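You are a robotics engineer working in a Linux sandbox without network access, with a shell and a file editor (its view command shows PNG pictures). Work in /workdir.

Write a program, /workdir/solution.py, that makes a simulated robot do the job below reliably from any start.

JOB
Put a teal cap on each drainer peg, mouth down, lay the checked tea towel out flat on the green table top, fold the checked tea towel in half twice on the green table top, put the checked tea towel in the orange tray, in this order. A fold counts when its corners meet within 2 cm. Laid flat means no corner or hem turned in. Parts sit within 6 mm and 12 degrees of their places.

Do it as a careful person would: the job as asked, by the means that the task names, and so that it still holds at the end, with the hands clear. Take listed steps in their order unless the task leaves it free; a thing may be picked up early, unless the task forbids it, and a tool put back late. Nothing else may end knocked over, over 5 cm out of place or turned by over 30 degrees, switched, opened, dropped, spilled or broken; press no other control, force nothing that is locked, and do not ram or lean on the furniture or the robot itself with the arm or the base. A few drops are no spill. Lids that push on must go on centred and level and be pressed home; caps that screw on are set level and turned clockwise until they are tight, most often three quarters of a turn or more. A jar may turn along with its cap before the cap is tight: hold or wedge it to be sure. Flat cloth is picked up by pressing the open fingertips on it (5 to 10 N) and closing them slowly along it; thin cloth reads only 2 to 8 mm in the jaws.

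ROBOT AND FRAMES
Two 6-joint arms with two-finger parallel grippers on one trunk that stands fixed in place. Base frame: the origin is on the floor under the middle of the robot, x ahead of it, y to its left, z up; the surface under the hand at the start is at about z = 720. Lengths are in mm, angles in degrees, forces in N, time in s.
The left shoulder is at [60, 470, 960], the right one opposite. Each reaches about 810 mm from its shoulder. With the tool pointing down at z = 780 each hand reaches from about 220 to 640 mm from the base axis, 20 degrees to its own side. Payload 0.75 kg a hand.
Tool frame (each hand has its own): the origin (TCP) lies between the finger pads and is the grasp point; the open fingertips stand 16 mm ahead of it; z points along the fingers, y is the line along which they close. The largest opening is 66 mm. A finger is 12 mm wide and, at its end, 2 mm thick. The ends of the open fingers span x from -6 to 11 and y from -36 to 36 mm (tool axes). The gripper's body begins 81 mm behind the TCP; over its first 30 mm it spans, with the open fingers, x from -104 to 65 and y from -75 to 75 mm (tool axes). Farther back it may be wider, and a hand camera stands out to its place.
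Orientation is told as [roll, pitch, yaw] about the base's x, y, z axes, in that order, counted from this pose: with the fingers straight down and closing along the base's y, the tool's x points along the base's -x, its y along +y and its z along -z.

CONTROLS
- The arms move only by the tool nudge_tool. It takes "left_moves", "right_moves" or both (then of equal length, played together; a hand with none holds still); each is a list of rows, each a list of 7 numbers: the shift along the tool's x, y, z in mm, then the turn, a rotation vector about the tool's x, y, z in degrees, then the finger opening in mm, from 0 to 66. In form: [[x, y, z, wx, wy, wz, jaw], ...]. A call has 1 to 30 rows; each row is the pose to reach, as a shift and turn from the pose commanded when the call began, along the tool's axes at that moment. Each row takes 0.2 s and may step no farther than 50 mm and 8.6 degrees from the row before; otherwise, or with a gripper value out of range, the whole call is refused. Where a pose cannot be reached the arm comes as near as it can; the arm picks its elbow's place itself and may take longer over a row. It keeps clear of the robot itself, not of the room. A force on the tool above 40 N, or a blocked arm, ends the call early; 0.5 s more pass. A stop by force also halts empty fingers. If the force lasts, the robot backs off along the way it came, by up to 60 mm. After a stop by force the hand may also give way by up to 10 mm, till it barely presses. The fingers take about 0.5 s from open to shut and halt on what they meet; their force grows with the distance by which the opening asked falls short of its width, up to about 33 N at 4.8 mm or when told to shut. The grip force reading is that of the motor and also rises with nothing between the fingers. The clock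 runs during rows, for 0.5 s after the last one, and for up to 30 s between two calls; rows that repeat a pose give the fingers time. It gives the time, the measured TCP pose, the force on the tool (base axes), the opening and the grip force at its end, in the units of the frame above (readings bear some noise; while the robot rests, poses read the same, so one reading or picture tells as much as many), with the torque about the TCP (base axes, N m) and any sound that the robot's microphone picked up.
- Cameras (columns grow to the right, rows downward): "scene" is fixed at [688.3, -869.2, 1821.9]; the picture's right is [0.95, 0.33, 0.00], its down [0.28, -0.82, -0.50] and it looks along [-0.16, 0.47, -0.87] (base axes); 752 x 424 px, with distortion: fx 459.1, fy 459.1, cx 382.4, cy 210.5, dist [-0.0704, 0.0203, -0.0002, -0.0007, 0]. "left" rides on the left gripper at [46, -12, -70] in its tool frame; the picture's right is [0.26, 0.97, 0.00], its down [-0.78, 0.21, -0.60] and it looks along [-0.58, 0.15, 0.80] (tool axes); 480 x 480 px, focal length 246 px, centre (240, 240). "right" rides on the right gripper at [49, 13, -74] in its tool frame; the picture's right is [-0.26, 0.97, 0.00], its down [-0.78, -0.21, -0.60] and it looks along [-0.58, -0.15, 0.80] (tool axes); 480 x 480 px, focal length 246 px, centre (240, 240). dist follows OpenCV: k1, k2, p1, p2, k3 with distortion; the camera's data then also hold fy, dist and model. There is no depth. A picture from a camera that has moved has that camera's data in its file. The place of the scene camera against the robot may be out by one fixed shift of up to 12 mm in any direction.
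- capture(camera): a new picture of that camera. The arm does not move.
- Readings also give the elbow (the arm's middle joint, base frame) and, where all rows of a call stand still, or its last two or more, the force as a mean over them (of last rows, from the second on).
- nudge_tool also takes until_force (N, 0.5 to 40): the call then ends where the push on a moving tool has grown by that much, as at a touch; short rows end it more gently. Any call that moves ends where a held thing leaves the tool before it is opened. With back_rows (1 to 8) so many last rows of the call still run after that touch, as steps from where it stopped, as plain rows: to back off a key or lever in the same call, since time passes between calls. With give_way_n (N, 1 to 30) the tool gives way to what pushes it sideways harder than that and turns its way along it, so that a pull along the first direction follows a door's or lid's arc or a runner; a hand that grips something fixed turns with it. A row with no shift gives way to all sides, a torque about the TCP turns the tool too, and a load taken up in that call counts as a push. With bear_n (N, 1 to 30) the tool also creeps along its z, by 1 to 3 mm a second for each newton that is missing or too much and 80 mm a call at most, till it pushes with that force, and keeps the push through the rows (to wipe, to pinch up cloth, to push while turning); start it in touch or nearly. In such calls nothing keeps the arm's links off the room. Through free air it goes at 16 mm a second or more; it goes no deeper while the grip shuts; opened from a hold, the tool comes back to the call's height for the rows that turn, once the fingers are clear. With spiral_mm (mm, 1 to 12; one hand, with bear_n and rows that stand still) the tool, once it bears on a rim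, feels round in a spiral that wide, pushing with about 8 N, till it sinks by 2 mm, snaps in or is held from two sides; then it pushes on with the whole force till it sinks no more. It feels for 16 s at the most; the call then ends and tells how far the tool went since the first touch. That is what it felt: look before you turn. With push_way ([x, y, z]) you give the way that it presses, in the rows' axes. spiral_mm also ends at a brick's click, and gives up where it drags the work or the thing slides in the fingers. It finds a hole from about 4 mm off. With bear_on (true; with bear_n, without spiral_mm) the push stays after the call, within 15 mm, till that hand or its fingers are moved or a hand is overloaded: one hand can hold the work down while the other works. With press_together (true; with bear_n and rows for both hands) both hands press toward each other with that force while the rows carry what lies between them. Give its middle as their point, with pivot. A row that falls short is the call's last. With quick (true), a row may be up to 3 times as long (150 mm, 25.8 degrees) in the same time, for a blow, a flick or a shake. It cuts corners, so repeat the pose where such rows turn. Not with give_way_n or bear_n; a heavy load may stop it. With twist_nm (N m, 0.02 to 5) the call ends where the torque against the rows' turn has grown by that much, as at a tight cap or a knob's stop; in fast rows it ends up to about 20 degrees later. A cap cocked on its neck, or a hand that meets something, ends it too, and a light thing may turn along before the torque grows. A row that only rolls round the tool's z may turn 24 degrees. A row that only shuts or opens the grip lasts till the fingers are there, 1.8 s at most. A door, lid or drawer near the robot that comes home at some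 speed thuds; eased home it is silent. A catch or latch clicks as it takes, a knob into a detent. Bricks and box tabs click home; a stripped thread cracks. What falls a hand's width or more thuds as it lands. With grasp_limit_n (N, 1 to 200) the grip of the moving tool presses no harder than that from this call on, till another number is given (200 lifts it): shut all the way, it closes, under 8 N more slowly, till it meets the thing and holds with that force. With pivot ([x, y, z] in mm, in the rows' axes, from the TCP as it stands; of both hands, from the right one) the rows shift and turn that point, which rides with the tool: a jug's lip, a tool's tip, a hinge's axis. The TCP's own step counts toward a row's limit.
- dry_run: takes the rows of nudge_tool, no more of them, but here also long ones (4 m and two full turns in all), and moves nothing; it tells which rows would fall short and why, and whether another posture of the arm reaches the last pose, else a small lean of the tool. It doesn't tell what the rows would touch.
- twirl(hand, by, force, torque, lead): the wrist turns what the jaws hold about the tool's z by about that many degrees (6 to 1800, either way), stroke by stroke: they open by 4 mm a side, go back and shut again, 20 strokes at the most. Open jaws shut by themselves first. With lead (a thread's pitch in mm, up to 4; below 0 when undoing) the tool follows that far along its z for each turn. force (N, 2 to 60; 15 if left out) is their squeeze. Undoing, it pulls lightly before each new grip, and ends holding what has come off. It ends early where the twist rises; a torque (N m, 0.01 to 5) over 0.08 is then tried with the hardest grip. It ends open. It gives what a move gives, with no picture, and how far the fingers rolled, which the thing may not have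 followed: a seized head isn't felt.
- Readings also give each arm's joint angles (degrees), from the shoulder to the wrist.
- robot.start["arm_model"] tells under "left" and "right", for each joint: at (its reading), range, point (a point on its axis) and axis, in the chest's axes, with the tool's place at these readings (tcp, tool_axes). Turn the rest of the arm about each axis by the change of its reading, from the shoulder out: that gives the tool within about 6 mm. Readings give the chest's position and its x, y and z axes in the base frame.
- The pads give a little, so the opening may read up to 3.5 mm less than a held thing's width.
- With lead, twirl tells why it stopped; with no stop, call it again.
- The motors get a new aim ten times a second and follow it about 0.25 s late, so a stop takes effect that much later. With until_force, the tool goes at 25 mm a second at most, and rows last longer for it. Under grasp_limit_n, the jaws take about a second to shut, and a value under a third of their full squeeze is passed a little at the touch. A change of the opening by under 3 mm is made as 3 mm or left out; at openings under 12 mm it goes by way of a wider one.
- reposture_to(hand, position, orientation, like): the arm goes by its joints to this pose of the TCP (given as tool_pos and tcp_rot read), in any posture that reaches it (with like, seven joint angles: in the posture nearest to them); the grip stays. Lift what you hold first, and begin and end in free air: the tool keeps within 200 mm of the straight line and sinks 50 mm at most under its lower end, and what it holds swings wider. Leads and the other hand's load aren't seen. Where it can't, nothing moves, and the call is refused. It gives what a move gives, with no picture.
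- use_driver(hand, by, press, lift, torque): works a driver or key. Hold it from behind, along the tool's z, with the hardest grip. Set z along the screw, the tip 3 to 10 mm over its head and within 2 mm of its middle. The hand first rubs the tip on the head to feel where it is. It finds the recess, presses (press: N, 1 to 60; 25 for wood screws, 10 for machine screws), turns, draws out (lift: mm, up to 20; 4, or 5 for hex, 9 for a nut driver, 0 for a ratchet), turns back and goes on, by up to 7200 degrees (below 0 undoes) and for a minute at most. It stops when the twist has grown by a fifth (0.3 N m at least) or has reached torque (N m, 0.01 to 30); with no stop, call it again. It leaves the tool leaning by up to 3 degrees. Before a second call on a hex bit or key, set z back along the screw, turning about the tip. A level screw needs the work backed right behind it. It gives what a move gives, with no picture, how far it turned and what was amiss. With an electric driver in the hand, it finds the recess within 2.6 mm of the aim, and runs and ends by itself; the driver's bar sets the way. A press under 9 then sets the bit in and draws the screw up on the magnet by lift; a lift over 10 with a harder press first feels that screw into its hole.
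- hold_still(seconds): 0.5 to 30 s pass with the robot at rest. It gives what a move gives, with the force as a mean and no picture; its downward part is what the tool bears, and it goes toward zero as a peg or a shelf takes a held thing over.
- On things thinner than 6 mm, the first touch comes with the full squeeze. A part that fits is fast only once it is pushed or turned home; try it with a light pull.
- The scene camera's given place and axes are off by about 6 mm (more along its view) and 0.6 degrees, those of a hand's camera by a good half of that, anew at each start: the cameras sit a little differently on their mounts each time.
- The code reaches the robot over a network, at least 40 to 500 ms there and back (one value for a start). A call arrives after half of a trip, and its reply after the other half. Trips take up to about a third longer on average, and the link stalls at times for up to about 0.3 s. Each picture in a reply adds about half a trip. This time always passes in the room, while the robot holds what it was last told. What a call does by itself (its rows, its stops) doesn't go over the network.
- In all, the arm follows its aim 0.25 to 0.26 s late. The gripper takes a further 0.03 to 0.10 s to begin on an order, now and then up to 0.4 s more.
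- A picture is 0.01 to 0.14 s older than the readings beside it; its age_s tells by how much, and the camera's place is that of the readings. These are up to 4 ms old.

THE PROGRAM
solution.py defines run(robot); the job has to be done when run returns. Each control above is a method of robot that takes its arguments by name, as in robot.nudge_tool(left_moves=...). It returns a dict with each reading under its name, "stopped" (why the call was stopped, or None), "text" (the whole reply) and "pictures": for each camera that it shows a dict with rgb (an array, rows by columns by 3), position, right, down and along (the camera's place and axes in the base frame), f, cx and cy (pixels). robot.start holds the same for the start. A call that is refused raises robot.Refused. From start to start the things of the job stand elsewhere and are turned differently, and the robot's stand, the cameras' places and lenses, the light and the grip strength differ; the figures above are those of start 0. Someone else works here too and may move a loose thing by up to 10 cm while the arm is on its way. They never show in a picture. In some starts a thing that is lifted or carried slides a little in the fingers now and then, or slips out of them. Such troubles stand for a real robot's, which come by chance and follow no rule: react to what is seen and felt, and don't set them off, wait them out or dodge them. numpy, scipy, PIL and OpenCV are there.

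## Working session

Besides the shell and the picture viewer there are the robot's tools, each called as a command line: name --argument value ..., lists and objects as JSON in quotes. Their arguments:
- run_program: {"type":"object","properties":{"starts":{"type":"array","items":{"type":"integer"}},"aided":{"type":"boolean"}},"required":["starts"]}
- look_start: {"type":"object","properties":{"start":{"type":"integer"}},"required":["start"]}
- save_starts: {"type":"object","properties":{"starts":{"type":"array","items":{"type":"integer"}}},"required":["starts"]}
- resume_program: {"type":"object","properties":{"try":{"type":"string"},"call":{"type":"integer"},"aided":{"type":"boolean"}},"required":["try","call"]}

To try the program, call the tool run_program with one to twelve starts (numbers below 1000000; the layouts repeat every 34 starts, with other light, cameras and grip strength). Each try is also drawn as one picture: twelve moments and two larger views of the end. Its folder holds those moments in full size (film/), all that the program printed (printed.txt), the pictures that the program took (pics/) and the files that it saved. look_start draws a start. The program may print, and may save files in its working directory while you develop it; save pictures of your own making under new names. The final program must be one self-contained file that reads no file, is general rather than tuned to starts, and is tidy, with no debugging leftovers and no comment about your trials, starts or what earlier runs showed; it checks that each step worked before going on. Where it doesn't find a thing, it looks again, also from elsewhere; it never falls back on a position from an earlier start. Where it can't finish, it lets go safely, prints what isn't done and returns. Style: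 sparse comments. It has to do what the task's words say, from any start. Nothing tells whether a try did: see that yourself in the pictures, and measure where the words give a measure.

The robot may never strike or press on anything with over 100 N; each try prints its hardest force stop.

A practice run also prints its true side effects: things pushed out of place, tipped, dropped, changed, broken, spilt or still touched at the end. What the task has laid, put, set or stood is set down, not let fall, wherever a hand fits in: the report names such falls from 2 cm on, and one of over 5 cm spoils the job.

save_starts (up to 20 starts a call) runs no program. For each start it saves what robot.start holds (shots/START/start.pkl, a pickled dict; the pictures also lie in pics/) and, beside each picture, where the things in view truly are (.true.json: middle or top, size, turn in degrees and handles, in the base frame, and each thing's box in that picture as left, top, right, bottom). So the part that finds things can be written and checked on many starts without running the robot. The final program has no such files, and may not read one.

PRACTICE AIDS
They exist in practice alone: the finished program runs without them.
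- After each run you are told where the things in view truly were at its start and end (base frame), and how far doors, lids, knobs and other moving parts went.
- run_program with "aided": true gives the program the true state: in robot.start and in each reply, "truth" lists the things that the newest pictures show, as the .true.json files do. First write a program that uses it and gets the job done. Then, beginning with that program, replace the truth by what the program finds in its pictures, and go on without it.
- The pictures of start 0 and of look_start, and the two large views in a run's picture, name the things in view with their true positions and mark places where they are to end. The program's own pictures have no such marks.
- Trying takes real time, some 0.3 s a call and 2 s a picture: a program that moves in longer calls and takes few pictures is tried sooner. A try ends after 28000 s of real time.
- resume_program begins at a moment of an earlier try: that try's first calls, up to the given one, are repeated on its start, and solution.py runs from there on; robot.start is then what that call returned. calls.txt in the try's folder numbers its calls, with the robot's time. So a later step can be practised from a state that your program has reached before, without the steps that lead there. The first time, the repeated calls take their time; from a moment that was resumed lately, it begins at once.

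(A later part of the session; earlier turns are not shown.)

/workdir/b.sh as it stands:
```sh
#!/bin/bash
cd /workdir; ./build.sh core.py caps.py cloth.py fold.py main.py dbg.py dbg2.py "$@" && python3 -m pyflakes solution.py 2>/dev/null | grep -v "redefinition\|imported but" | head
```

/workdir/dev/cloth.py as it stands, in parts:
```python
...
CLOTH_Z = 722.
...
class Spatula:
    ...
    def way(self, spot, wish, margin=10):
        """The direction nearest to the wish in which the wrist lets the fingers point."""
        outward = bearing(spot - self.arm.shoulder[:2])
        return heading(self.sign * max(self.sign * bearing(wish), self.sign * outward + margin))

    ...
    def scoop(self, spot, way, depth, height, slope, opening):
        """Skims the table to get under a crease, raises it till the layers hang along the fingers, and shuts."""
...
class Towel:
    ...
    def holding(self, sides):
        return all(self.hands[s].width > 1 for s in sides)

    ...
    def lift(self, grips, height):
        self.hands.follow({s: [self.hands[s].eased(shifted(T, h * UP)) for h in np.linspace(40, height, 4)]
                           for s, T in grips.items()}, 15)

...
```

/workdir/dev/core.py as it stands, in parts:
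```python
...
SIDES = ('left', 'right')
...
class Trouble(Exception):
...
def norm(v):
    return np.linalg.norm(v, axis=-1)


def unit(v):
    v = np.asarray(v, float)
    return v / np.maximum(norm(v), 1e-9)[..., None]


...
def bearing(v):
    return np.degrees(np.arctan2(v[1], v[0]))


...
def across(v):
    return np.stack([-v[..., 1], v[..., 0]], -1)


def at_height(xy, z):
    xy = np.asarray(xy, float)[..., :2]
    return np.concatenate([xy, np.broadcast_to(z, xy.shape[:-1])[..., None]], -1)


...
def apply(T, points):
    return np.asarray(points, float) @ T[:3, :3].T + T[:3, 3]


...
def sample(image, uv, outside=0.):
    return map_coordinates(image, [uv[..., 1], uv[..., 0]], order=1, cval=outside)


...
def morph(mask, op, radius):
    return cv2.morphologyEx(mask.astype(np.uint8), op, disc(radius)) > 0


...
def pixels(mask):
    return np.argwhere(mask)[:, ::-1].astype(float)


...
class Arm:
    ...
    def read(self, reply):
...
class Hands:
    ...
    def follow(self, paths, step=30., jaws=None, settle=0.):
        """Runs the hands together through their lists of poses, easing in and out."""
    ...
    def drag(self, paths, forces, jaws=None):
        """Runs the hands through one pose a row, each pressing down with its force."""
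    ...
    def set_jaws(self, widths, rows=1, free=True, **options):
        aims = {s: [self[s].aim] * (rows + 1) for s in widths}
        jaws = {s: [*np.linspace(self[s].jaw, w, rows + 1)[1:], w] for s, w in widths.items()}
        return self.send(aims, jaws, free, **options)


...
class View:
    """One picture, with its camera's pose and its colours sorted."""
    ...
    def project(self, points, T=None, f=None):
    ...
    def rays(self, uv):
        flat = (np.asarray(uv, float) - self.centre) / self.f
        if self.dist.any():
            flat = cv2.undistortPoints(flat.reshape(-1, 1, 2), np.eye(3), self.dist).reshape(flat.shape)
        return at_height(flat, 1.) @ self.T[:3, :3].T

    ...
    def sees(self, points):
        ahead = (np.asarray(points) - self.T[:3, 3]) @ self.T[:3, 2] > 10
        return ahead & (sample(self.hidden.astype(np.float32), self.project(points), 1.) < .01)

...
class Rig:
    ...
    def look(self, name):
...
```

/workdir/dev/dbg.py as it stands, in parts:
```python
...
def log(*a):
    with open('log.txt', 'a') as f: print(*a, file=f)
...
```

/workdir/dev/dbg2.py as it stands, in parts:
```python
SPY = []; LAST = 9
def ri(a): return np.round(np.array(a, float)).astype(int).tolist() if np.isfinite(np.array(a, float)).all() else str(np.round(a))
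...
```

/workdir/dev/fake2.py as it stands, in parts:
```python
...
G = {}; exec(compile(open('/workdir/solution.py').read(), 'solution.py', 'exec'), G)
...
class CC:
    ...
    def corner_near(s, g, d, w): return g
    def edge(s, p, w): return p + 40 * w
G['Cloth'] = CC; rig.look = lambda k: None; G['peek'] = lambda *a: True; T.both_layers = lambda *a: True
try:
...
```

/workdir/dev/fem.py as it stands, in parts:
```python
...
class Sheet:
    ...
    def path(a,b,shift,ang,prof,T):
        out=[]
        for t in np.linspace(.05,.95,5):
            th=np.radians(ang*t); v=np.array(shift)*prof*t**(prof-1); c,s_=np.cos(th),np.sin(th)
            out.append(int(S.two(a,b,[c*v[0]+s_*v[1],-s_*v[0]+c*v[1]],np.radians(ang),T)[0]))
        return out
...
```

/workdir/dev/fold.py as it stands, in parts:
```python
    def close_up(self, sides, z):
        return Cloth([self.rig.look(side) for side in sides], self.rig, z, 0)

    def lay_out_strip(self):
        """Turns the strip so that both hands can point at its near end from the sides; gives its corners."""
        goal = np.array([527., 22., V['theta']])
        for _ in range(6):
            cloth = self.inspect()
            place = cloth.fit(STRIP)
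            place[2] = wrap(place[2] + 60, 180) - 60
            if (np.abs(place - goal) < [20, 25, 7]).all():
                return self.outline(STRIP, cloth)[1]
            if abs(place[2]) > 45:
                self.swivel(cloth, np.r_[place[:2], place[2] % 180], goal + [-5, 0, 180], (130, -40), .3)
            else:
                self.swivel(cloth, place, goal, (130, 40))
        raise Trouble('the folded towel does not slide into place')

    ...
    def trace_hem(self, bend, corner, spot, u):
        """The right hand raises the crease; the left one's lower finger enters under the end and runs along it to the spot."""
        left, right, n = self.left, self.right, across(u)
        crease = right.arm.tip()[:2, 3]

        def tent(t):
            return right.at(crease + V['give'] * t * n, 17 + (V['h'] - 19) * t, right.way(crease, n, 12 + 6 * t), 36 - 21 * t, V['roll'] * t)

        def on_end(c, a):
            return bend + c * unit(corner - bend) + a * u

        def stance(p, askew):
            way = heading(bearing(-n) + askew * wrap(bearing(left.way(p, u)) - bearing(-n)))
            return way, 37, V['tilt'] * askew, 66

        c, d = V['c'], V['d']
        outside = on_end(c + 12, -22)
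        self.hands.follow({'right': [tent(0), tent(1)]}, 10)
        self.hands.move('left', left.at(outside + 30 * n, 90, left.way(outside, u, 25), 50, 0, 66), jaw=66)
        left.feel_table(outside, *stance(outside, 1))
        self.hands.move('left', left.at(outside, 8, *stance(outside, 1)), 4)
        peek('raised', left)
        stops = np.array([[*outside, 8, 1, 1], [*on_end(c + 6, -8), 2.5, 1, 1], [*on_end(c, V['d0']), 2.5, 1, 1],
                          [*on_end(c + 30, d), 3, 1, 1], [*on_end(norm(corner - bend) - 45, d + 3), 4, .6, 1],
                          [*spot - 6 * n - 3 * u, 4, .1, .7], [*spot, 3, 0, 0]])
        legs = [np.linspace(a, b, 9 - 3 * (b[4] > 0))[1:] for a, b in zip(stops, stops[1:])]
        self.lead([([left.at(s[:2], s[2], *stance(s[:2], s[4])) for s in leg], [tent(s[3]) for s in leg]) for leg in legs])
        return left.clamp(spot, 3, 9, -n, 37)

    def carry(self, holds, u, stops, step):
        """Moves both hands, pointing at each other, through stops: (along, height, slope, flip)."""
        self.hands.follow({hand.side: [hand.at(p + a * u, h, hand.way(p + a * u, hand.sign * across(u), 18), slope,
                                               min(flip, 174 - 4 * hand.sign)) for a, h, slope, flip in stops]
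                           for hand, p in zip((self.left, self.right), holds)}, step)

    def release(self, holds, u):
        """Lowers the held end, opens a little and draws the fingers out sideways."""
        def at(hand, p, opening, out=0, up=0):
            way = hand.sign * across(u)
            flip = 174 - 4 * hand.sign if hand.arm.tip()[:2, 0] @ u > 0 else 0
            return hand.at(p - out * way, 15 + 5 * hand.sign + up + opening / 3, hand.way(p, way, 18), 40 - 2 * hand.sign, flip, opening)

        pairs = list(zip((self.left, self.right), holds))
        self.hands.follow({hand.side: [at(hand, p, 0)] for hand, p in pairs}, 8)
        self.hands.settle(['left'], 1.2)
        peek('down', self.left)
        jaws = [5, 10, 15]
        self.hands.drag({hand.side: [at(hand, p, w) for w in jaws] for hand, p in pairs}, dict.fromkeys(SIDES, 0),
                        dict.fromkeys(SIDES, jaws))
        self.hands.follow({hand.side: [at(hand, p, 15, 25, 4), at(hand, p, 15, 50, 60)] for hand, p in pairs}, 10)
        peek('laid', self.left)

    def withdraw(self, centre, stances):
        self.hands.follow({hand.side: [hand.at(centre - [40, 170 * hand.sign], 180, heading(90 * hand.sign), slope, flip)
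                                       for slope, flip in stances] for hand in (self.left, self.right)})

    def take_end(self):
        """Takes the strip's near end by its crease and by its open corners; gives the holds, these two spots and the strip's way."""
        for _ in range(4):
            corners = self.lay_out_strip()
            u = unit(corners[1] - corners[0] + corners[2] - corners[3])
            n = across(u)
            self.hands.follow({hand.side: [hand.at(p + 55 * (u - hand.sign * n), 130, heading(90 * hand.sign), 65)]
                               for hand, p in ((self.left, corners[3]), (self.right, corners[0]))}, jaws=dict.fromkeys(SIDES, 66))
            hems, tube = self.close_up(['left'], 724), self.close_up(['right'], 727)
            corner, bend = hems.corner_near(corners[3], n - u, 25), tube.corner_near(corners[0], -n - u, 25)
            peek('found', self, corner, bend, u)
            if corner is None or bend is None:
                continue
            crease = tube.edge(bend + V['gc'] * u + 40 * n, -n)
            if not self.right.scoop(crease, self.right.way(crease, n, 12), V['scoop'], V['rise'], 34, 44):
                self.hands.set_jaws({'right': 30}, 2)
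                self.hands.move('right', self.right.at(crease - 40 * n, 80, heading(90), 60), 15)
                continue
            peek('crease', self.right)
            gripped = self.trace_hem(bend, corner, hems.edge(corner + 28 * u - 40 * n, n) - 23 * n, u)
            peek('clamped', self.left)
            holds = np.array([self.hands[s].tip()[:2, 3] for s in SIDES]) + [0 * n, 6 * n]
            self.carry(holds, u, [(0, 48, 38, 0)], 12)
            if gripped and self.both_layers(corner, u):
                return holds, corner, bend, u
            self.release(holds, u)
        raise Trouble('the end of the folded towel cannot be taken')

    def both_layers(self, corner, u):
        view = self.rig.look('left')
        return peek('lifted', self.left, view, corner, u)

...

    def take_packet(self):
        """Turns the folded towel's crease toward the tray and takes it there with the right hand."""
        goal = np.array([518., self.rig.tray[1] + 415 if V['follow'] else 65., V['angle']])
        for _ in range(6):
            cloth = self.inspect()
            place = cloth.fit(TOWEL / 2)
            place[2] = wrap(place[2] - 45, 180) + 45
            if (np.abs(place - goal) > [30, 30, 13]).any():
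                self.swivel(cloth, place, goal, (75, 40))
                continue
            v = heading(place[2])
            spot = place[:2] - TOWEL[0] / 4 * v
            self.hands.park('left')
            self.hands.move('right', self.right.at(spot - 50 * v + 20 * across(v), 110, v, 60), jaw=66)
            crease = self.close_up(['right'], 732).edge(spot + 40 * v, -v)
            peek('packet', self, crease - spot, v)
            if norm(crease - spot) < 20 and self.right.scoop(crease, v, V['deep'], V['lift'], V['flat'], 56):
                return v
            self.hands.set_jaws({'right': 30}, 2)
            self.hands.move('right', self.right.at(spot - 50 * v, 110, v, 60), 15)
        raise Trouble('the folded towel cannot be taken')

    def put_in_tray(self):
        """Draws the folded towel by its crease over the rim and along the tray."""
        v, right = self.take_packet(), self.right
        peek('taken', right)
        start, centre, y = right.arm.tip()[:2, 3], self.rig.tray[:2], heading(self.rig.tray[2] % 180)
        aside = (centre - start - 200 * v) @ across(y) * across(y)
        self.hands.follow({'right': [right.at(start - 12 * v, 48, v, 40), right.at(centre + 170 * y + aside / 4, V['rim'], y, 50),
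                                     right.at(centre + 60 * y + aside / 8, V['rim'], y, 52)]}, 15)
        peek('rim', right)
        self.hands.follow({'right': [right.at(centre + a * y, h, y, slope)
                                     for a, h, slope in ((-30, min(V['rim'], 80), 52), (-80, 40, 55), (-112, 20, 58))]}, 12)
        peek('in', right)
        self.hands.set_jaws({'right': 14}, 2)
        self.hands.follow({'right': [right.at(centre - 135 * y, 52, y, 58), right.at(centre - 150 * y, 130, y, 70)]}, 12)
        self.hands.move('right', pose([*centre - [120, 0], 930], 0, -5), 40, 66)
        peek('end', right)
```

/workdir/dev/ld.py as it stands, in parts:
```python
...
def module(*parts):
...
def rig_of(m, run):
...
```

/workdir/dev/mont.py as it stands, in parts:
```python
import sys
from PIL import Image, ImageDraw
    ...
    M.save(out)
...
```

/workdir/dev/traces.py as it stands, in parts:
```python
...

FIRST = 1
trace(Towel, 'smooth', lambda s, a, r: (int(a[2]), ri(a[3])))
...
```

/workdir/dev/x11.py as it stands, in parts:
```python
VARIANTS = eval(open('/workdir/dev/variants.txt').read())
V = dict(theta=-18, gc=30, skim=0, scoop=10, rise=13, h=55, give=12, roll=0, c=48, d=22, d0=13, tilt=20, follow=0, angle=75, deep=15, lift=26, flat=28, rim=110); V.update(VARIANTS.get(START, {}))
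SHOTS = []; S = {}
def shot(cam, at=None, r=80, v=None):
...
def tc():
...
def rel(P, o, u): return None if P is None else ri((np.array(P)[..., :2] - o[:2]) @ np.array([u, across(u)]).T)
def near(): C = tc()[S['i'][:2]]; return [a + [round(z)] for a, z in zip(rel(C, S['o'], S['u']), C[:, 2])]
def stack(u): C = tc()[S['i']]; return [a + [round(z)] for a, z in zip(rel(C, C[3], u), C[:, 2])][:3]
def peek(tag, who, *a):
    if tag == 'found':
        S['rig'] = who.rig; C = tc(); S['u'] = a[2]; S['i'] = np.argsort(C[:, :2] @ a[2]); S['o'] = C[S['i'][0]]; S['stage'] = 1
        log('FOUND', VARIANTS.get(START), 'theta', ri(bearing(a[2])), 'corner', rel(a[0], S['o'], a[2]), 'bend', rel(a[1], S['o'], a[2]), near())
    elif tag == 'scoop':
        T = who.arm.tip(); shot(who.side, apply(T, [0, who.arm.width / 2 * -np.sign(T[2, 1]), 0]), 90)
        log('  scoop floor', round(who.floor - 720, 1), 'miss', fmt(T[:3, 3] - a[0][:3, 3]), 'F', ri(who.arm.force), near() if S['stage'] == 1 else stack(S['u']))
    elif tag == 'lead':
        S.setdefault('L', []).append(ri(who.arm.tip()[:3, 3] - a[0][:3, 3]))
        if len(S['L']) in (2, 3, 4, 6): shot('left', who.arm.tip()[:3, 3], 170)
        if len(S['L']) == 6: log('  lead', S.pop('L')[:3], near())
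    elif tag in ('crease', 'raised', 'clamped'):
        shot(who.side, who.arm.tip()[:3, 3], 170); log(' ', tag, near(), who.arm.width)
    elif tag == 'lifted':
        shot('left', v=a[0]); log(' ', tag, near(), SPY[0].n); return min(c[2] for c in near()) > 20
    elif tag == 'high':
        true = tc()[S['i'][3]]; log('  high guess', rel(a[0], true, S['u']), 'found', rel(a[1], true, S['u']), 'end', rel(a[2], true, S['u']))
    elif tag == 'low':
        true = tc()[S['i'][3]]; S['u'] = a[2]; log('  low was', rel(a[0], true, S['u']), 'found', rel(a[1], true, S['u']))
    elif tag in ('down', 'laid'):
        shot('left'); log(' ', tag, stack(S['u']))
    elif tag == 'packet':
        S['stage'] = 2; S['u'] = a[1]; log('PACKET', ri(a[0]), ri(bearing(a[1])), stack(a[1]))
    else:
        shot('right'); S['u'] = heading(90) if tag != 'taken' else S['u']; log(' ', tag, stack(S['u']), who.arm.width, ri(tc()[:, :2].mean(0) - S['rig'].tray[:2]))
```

```bash
cd /workdir; cat > dev/flap3.py <<'EOF'
import sys, re; sys.path.insert(0,'/workdir/dev')
from ld import *
m=module('core.py','cloth.py'); globals().update({k:v for k,v in m.__dict__.items() if k[0]!='_'})
def grab(run):
    r,H,rig=rig_of(m,run); L=open('/workdir/runs/%s/log.txt'%run).read()
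    board=next(np.array(t['centre'][:2]) for t in r.start['truth'] if t['name']=='draining board'); off=np.r_[rig.board[:2]-board,0]
    n0=int(re.findall(r'lifted .* (\d+)\n',L)[-1]) if run[:3]!='040' else max(n for n,x in enumerate(r.R) if x[1].get('camera')=='left')
    while True:
        name, kw, q = r.R[r.n + 1]
        if r.n+1==n0:
            v=rig.look('left'); C=np.array(next(x for x in q['truth'] if 'towel' in x['name'])['own_corners'])+off
            T=H['left'].tip(); v.arm=None; d=dict(v.__dict__); return d,T,C
        r.n += 1
        if 'left_width' in q:
            for a in H.arms.values(): a.read(q)
cache=pickle.load(open('/tmp/lift.pkl','rb')) if os.path.exists('/tmp/lift.pkl') else {}
for run in sys.argv[1:]:
    if run not in cache: cache[run]=grab(run)
pickle.dump(cache,open('/tmp/lift.pkl','wb'))
for run in sys.argv[1:]:
    d,tip,C=cache[run]; view=View.__new__(View); view.__dict__.update(d)
    u=unit(-tip[:2,0])
    below=at_height(tip[:2,3]+np.array(list(itertools.product(range(-20,1,2),range(-24,13,3))))@[u,across(u)],CLOTH_Z)
    seen=view.sees(below); left=sample(view.pale*1.,view.project(below[seen])).mean()
    eye=apply(np.linalg.inv(tip),view.T[:3,3]); rays=view.rays(pixels(morph(view.pale&~view.hidden,cv2.MORPH_OPEN,1)))@tip[:3,:3]
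    P=eye+rays*(-22-eye[2])/rays[:,2:]; P=P[(np.abs(P-[26,4,-22])<20).all(1)]
    c=P[P[:,1]>P[:,1].max()-.5].mean(0)
    loc=(C-tip[:3,3])@tip[:3,:3]; i=np.argsort(norm(loc))[:2]
    print(run,'seen %.2f left %.2f'%(seen.mean(),left),'found',c.round(1),'true',np.round(loc[i[1]],1))
EOF
export OMP_NUM_THREADS=1 OPENBLAS_NUM_THREADS=1; timeout 550 python3 dev/flap3.py 040_start{3,9,11,15} 041_start{1,2,3,4,5,6,7,8,9,10,11,15}
```

```text
040_start3 seen 1.00 left 0.50 found [ 15.4  23.7 -22. ] true [ 4.9 66.2 -4.6]
040_start9 seen 1.00 left 1.00 found [ 25.4  23.7 -22. ] true [29.7 52.7  9.2]
040_start11 seen 1.00 left 1.00 found [ 22.2  23.7 -22. ] true [25.9 59.4 -1.8]
040_start15 seen 1.00 left 1.00 found [ 25.8  23.8 -22. ] true [32.9 45.1 16.3]
041_start1 seen 1.00 left 0.00 found [ 28.8   4.4 -22. ] true [ 26.4   2.5 -19.2]
041_start2 seen 1.00 left 0.24 found [ 29.8   8.3 -22. ] true [ 30.9   6.8 -19.8]
041_start3 seen 1.00 left 0.00 found [ 16.3   4.2 -22. ] true [ 12.    3.6 -28.7]
041_start4 seen 1.00 left 0.01 found [ 16.3   7.3 -22. ] true [ 22.    5.7 -27.3]
041_start5 seen 1.00 left 0.06 found [ 28.9   7.6 -22. ] true [ 24.4   6.3 -22.4]
041_start6 seen 1.00 left 0.00 found [ 16.7   6.8 -22. ] true [ 18.5   4.9 -28.9]
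041_start7 seen 1.00 left 0.00 found [ 19.8   5.2 -22. ] true [ 15.8   4.  -26.9]
041_start8 seen 1.00 left 0.08 found [ 29.7   7.8 -22. ] true [ 24.1   7.3 -23.9]
041_start9 seen 1.00 left 0.00 found [ 31.6   4.4 -22. ] true [ 29.4   3.6 -20.8]
041_start10 seen 1.00 left 0.01 found [ 20.5   5.  -22. ] true [ 18.7   4.2 -22.9]
041_start11 seen 1.00 left 0.00 found [ 22.5   3.8 -22. ] true [ 23.7   0.8 -22.3]
041_start15 seen 1.00 left 0.00 found [ 17.3   5.7 -22. ] true [ 17.4   2.6 -23.5]
```

```bash
cd /workdir; cat > dev/flap4.py <<'EOF'
import sys, pickle, numpy as np, cv2
R=pickle.load(open('/tmp/flap.pkl','rb')); tiles=[]
r=lambda a: np.round(a).astype(int).tolist()
for k,O in R.items():
    C0,T0=O[1][1:3]; loc=(C0-T0[:3,3])@T0[:3,:3]; o=np.argsort(np.linalg.norm(loc,axis=1))
    i=o[1]; C=O[3][1]; T=O[3][2]; u=T[:2,0]/np.linalg.norm(T[:2,0]); far=max(o[2:],key=lambda j:C[j,:2]@u)
    M=np.array([[*u,0],[-u[1],u[0],0],[0,0,1]])
    print(k[9:],'yaw',round(np.degrees(np.arctan2(u[1],u[0]))),'flap tool',[r((O[j][1][i]-O[j][2][:3,3])@O[j][2][:3,:3]) for j in (1,2,3,4)],'tip-far',[r(M@(O[j][2][:3,3]-O[j][1][far])) for j in (3,4)],'far moved',r(M@(O[5][1][far]-O[3][1][far]))[:2],'laid',r(M@(O[5][1][i]-O[5][1][far])))
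    n,C,T,cam,rgb,pale,hidden,f,c,fb=O[4]
    im=np.clip(rgb*(90/fb),0,255).astype(np.uint8).copy()
    for p in C:
        l=(p-cam[:3,3])@cam[:3,:3]; uv=l[:2]/l[2]*f+c; cv2.circle(im,tuple(int(x) for x in uv),4,(255,0,0),1)
    tiles.append(cv2.resize(im[0:360,30:390],(300,300),interpolation=cv2.INTER_AREA))
cv2.imwrite('v/m.png',np.vstack([np.hstack(tiles[i:i+4]) for i in range(0,12,4)])[...,::-1])
EOF
python3 dev/flap4.py
```

```text
1 yaw -18 flap tool [[26, 3, -19], [36, 0, -17], [37, 8, -17], [37, 6, -17]] tip-far [[-30, -22, 33], [-33, -18, 10]] far moved [0, 0] laid [4, 4, 1]
2 yaw -18 flap tool [[31, 7, -20], [32, -4, -19], [34, -1, -19], [34, -2, -18]] tip-far [[-28, -24, 34], [-29, -25, 14]] far moved [1, 0] laid [9, 0, 0]
3 yaw -13 flap tool [[12, 4, -29], [20, 2, -28], [21, 4, -26], [22, 3, -26]] tip-far [[-33, -24, 33], [-31, -20, 9]] far moved [-4, 1] laid [3, 4, 2]
4 yaw -16 flap tool [[22, 6, -27], [18, 1, -29], [20, 3, -29], [20, 2, -29]] tip-far [[-33, -28, 35], [-30, -24, 14]] far moved [0, 0] laid [-5, 7, 2]
5 yaw -18 flap tool [[24, 6, -22], [35, -2, -24], [36, 2, -22], [36, 3, -21]] tip-far [[-38, -32, 35], [-35, -26, 14]] far moved [0, 2] laid [0, 0, 2]
6 yaw -18 flap tool [[18, 5, -29], [20, 2, -29], [22, 2, -29], [21, 3, -28]] tip-far [[-32, -29, 34], [-33, -27, 12]] far moved [0, -1] laid [-4, 2, 3]
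7 yaw -11 flap tool [[16, 4, -27], [25, -5, -25], [27, 2, -24], [26, -3, -23]] tip-far [[-38, -15, 35], [-39, -18, 14]] far moved [0, -1] laid [0, 8, 2]
8 yaw -15 flap tool [[24, 7, -24], [39, 0, -21], [41, 2, -20], [41, 3, -19]] tip-far [[-41, -16, 31], [-44, -14, 10]] far moved [2, -4] laid [0, 8, 3]
9 yaw -14 flap tool [[29, 4, -21], [40, -2, -20], [40, 9, -17], [41, 4, -17]] tip-far [[-41, -44, 34], [-41, -40, 13]] far moved [0, -2] laid [10, -30, 0]
10 yaw -18 flap tool [[19, 4, -23], [26, 1, -23], [25, 7, -21], [26, 8, -21]] tip-far [[-42, -37, 33], [-37, -19, 13]] far moved [-1, 2] laid [-7, -1, 9]
11 yaw -18 flap tool [[24, 1, -22], [26, 4, -23], [27, 8, -22], [26, 6, -22]] tip-far [[-30, -36, 34], [-33, -27, 15]] far moved [0, 0] laid [-4, -2, 5]
15 yaw -17 flap tool [[17, 3, -24], [25, -1, -21], [25, 1, -22], [25, 0, -22]] tip-far [[-32, -29, 33], [-33, -22, 10]] far moved [0, 0] laid [1, 3, 2]
```

View /workdir/v/m.png

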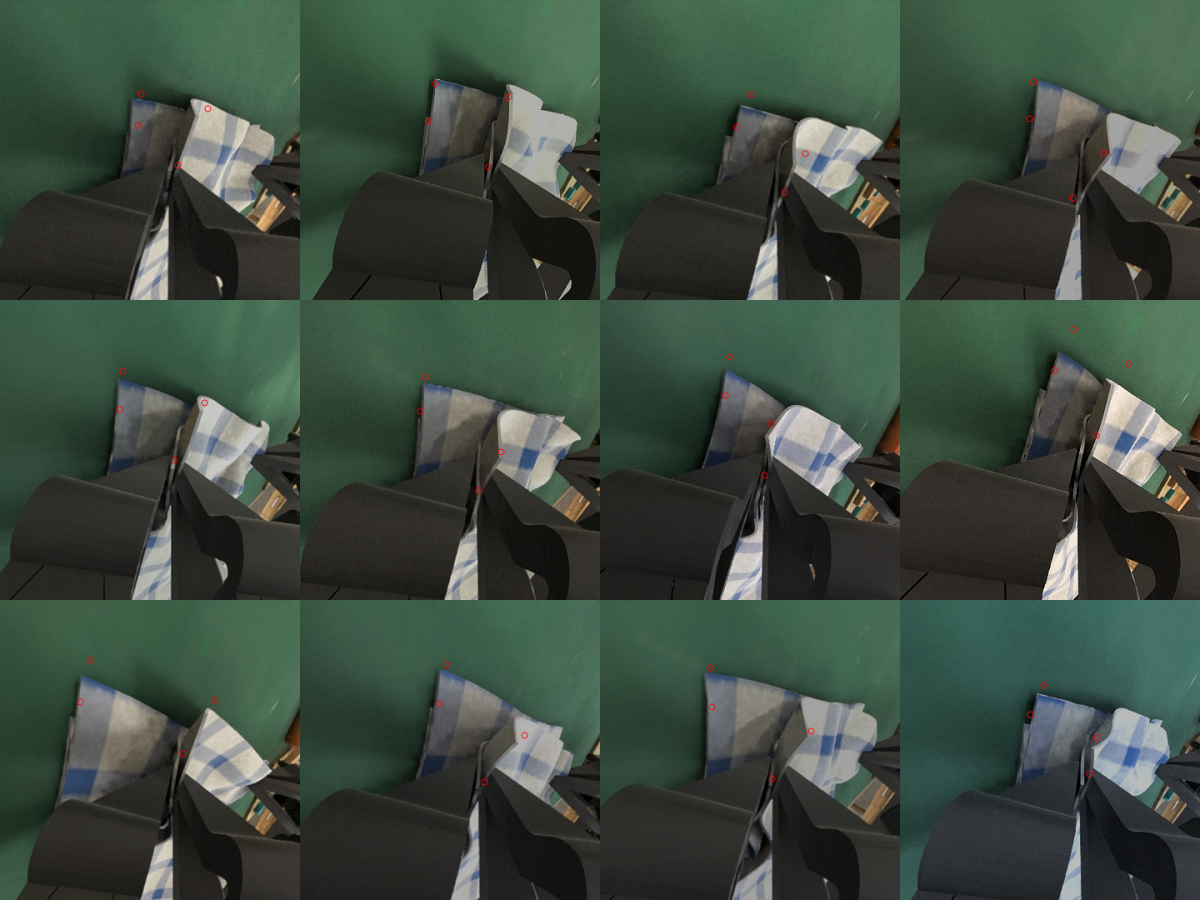

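```bash
cd /workdir; cp dev/fold.py dev/fold_v1.py; python3 - <<'EOF'
s=open('dev/fold.py').read()
def rep(a,b):
    global s
    assert s.count(a)==1,(s.count(a),a); s=s.replace(a,b)
rep("goal = np.array([527., 22., V['theta']])","goal = np.array([527., 22., -18.])")
rep("""            return right.at(crease + V['give'] * t * n, 17 + (V['h'] - 19) * t, right.way(crease, n, 12 + 6 * t), 36 - 21 * t, V['roll'] * t)
""","""            return right.at(crease + t * (12 * n + V['gu'] * u), 17 + 36 * t, right.way(crease, n, 12 + 6 * t), 36 - 21 * t)
""")
rep("return way, 37, V['tilt'] * askew, 66","return way, 37, 20 * max(askew, 0), 66")
rep("c, d = V['c'], V['d']","c, d = V['c'], 22")
rep("[*on_end(c, V['d0']), 2.5, 1, 1]","[*on_end(c, 13), 2.5, 1, 1]")
rep("[*spot - 6 * n - 3 * u, 4, .1, .7], [*spot, 3, 0, 0]])","[*spot - V['inner'] * n + V['over'] * u, 4, V['yaw'], .4], [*spot, 3, 0, 0]])")
rep("legs = [np.linspace(a, b, 9 - 3 * (b[4] > 0))[1:] for a, b in zip(stops, stops[1:])]","legs = [np.linspace(a, b, 6 + 3 * (b[4] < 1))[1:] for a, b in zip(stops, stops[1:])]")
rep("return hand.at(p - out * way, 15 + 5 * hand.sign + up + opening / 3, hand.way(p, way, 18), 40 - 2 * hand.sign, flip, opening)",
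    "return hand.at(p - out * way, 15 + 5 * hand.sign + up + opening / 3, hand.way(p, way, 18), 41 - 3 * hand.sign, flip, opening)")
rep("""                        dict.fromkeys(SIDES, jaws))
""","""                        dict.fromkeys(SIDES, jaws))
        peek('open', self.left)
""")
rep("crease = tube.edge(bend + V['gc'] * u + 40 * n, -n)","crease = tube.edge(bend + 30 * u + 40 * n, -n)")
rep("self.right.scoop(crease, self.right.way(crease, n, 12), V['scoop'], V['rise'], 34, 44)","self.right.scoop(crease, self.right.way(crease, n, 12), 10, 13, 34, 44)")
rep("""            if gripped and self.both_layers(corner, u):
                return holds, corner, bend, u
""","""            flap = self.flap() if gripped else None
            if flap is not None:
                return holds, corner, bend, u, flap
""")
a=s.index("    def both_layers"); b=s.index("    def take_packet")
s=s[:a]+'''    def flap(self):
        """How far the corner stands out beside the left fingers; None if a layer has stayed on the table."""
        view, tip = self.rig.look('left'), self.left.arm.tip()
        eye = apply(np.linalg.inv(tip), view.T[:3, 3])
        rays = view.rays(pixels(morph(view.pale & ~view.hidden, cv2.MORPH_OPEN, 1))) @ tip[:3, :3]
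        points = (eye + rays * (-22 - eye[2]) / rays[:, 2:])[:, :2]
        points = points[(np.abs(points - [28, 4]) < 22).all(1)]
        if len(points) and points[:, 1].max() < 19:
            found = points[points[:, 1] > points[:, 1].max() - .5, 0].mean()
            peek('lifted', self.left, view, found)
            return found
        peek('lifted', self.left, view, None)
        return None

    def fold_across(self):
        """Carries the near end up, which draws the far end in, then over and down onto the far end."""
        holds, corner, bend, u, flap = self.take_end()
        n = across(u)
        back = (270 - holds[:, 0].min()) / u[0]
        self.carry(holds, u, [(max(back, 0) + 8, 130, 22, 45), (back, 285, 15, 85)], 20)
        self.carry(holds, u, [(back + 9, 202, 15, 100), (back + 97, 170, 25, 120), (back + 146, 122, 30, 138)], 20)
        far = corner + (back + 272) * u + 19 * n
        seen = self.close_up(SIDES, 724)
        found = seen.corner_near(far, u + n, 35)
        end = None if found is None else seen.corner_near(found - 152 * n - 3 * u, u - n, 20)
        peek('high', self, far, found, end)
        far = far if found is None else found
        a, b = unit(bend - corner), unit(-152 * n - 3 * u if end is None else end - far)
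        mirror = np.outer(b, a) - np.outer(across(b), across(a))
        u = -mirror @ u
        n = across(u)
        holds = far - (flap + 3) * u - 30 * n + [0 * u, mirror @ (holds[1] - holds[0]) - V['short'] * u + 3 * n]
        self.carry(holds, u, [(-12 - V['pull'], 70, 37, 178), (-V['pull'], 30, 42, 178)], 12)
        found = self.close_up(['left'], 722.5).corner_near(far, u + n, 25)
        peek('low', self, far, found, u)
        holds = holds + (0 if found is None else found - far)
        held = self.holding(SIDES)
        self.release(holds, u)
        self.withdraw(holds.mean(0), ((40, 150), (60, 100), (70, 50), (70, 0)))
        self.middle = holds.mean(0) - 60 * u
        if not held:
            raise Trouble('the towel slipped out of the fingers')

'''+s[b:]
rep("goal = np.array([518., self.rig.tray[1] + 415 if V['follow'] else 65., V['angle']])","goal = np.array([518., 65., 75.])")
rep("""        self.hands.set_jaws({'right': 14}, 2)
        self.hands.follow({'right': [right.at(centre - 135 * y, 52, y, 58), right.at(centre - 150 * y, 130, y, 70)]}, 12)
""","""        jaws = [8, 16, 24, 30]
        self.hands.drag({'right': [right.at(centre - 112 * y, 20, y, 58, 0, w) for w in jaws]}, {'right': 0}, {'right': jaws})
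        self.hands.follow({'right': [right.at(centre - a * y, h, y, slope, 0, 30) for a, h, slope in ((131, 32, 62), (145, 65, 62), (150, 130, 70))]}, 10)
""")
s=s.replace("V['rim']","V['rim']")
open('dev/fold.py','w').write(s)
s=open('dev/x11.py').read()
a=s.index("V = dict("); b=s.index("; V.update")
s=s[:a]+"V = dict(skim=0, c=48, gu=8, inner=8, over=12, yaw=0, short=3, pull=12, deep=20, lift=20, flat=28, rim=110)"+s[b:]
s=s.replace("shot('left', v=a[0]); log(' ', tag, near(), SPY[0].n); return min(c[2] for c in near()) > 20",
 "shot('left', v=a[0]); T = who.arm.tip(); log(' ', tag, near(), 'flap', a[1] and round(a[1], 1), ri((tc()[S['i'][0]] + [0, 0, 720] - T[:3, 3]) @ T[:3, :3]), SPY[0].n)")
s=s.replace("""    elif tag in ('down', 'laid'):
        shot('left'); log(' ', tag, stack(S['u']))""","""    elif tag in ('down', 'open', 'laid'):
        shot('left'); T = who.arm.tip(); log(' ', tag, stack(S['u']), *(['tip', rel(T[:2, 3], tc()[S['i'][3]], S['u']), 'swing', ri(bearing(T[:2, 0]) - bearing(S['u']))] if tag == 'down' else []))""")
s=s.replace("log('  low was', rel(a[0], true, S['u']), 'found', rel(a[1], true, S['u']))","log('  low was', rel(a[0], true, S['u']), 'found', rel(a[1], true, S['u']), 'u', ri(bearing(a[2])))")
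open('dev/x11.py','w').write(s)
s=open('dev/fake2.py').read()
s=s.replace("T.both_layers = lambda *a: True","T.flap = lambda *a: 29.").replace("G['peek'] = lambda *a: True","G['peek'] = lambda tag, who, *a: tag == 'down' and print('down', who.arm.tip()[:3, 3].round(), 'yaw', G['bearing'](who.arm.tip()[:2, 0]).round(), who.arm.q.round())")
open('dev/fake2.py','w').write(s)
EOF
echo "{}" > dev/variants.txt; ./b.sh x11.py; export OMP_NUM_THREADS=1; for a in 8 4 12; do python3 dev/fake2.py 040_start1 $a; done
```

```text
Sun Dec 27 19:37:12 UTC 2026
near 212 beside -203
fast joint right [ 53.  26. 113.  77.  17.  -7.] [ 54.  28. 115. 109.  16. -35.]
down [505.  99. 724.] yaw -21.0 [ 24.  62.  63.  55.  63. 152.]
t 95.69999999999997
t 152.49999999999997
left [ 10.  -9.  49.   1.  23. -66.] [ 54.  63. 133. 158.  90. 154.]
right [ -15.   13.   47.  -10.   16. -107.] [ 58.  66. 119. 156.  92. 138.]
near 212 beside -203
fast joint right [ 54.  27. 110.  73.  17.  -1.] [ 55.  29. 112. 104.  15. -29.]
down [509. 100. 725.] yaw -22.0 [ 24.  63.  60.  54.  64. 152.]
t 96.1
t 152.89999999999998
left [ 10.  -9.  50.   1.  24. -67.] [ 52.  63. 135. 159.  90. 154.]
right [ -15.   15.   47.  -10.   15. -107.] [ 59.  66. 115. 155.  92. 136.]
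near 212 beside -203
fast joint right [ 51.  25. 115.  80.  19. -12.] [ 52.  27. 118. 109.  18. -38.]
down [500.  97. 724.] yaw -17.0 [ 25.  60.  69.  58.  58. 151.]
t 95.69999999999997
t 153.39999999999998
left [ 10.  -9.  50.   1.  23. -65.] [ 56.  63. 130. 158.  90. 153.]
right [ -15.   10.   47.  -10.   18. -107.] [ 58.  66. 122. 154.  92. 138.]
```

```bash
cd /workdir; cat > dev/variants.txt <<'EOF'
{12:dict(), 14:dict(skim=-1), 16:dict(over=18), 18:dict(over=18, inner=14, skim=-1, lift=16), 21:dict(over=6, yaw=-.35, rim=85), 23:dict(over=12, yaw=-.35, gu=0, skim=-1, deep=24), 25:dict(over=24, inner=10, gu=0, rim=85), 28:dict(pull=20, short=6, skim=-1), 29:dict(pull=20, short=0, over=18, deep=24), 30:dict(gu=14, over=18, c=52, lift=16), 32:dict(gu=14, inner=14, pull=6, skim=-1, rim=85), 33:dict(over=18, inner=3, pull=16, skim=-1, lift=24)}
EOF
sed -i 's/^FIRST = 1/FIRST = 0/' dev/traces.py; ./b.sh x11.py
```

```text
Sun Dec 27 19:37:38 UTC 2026
```

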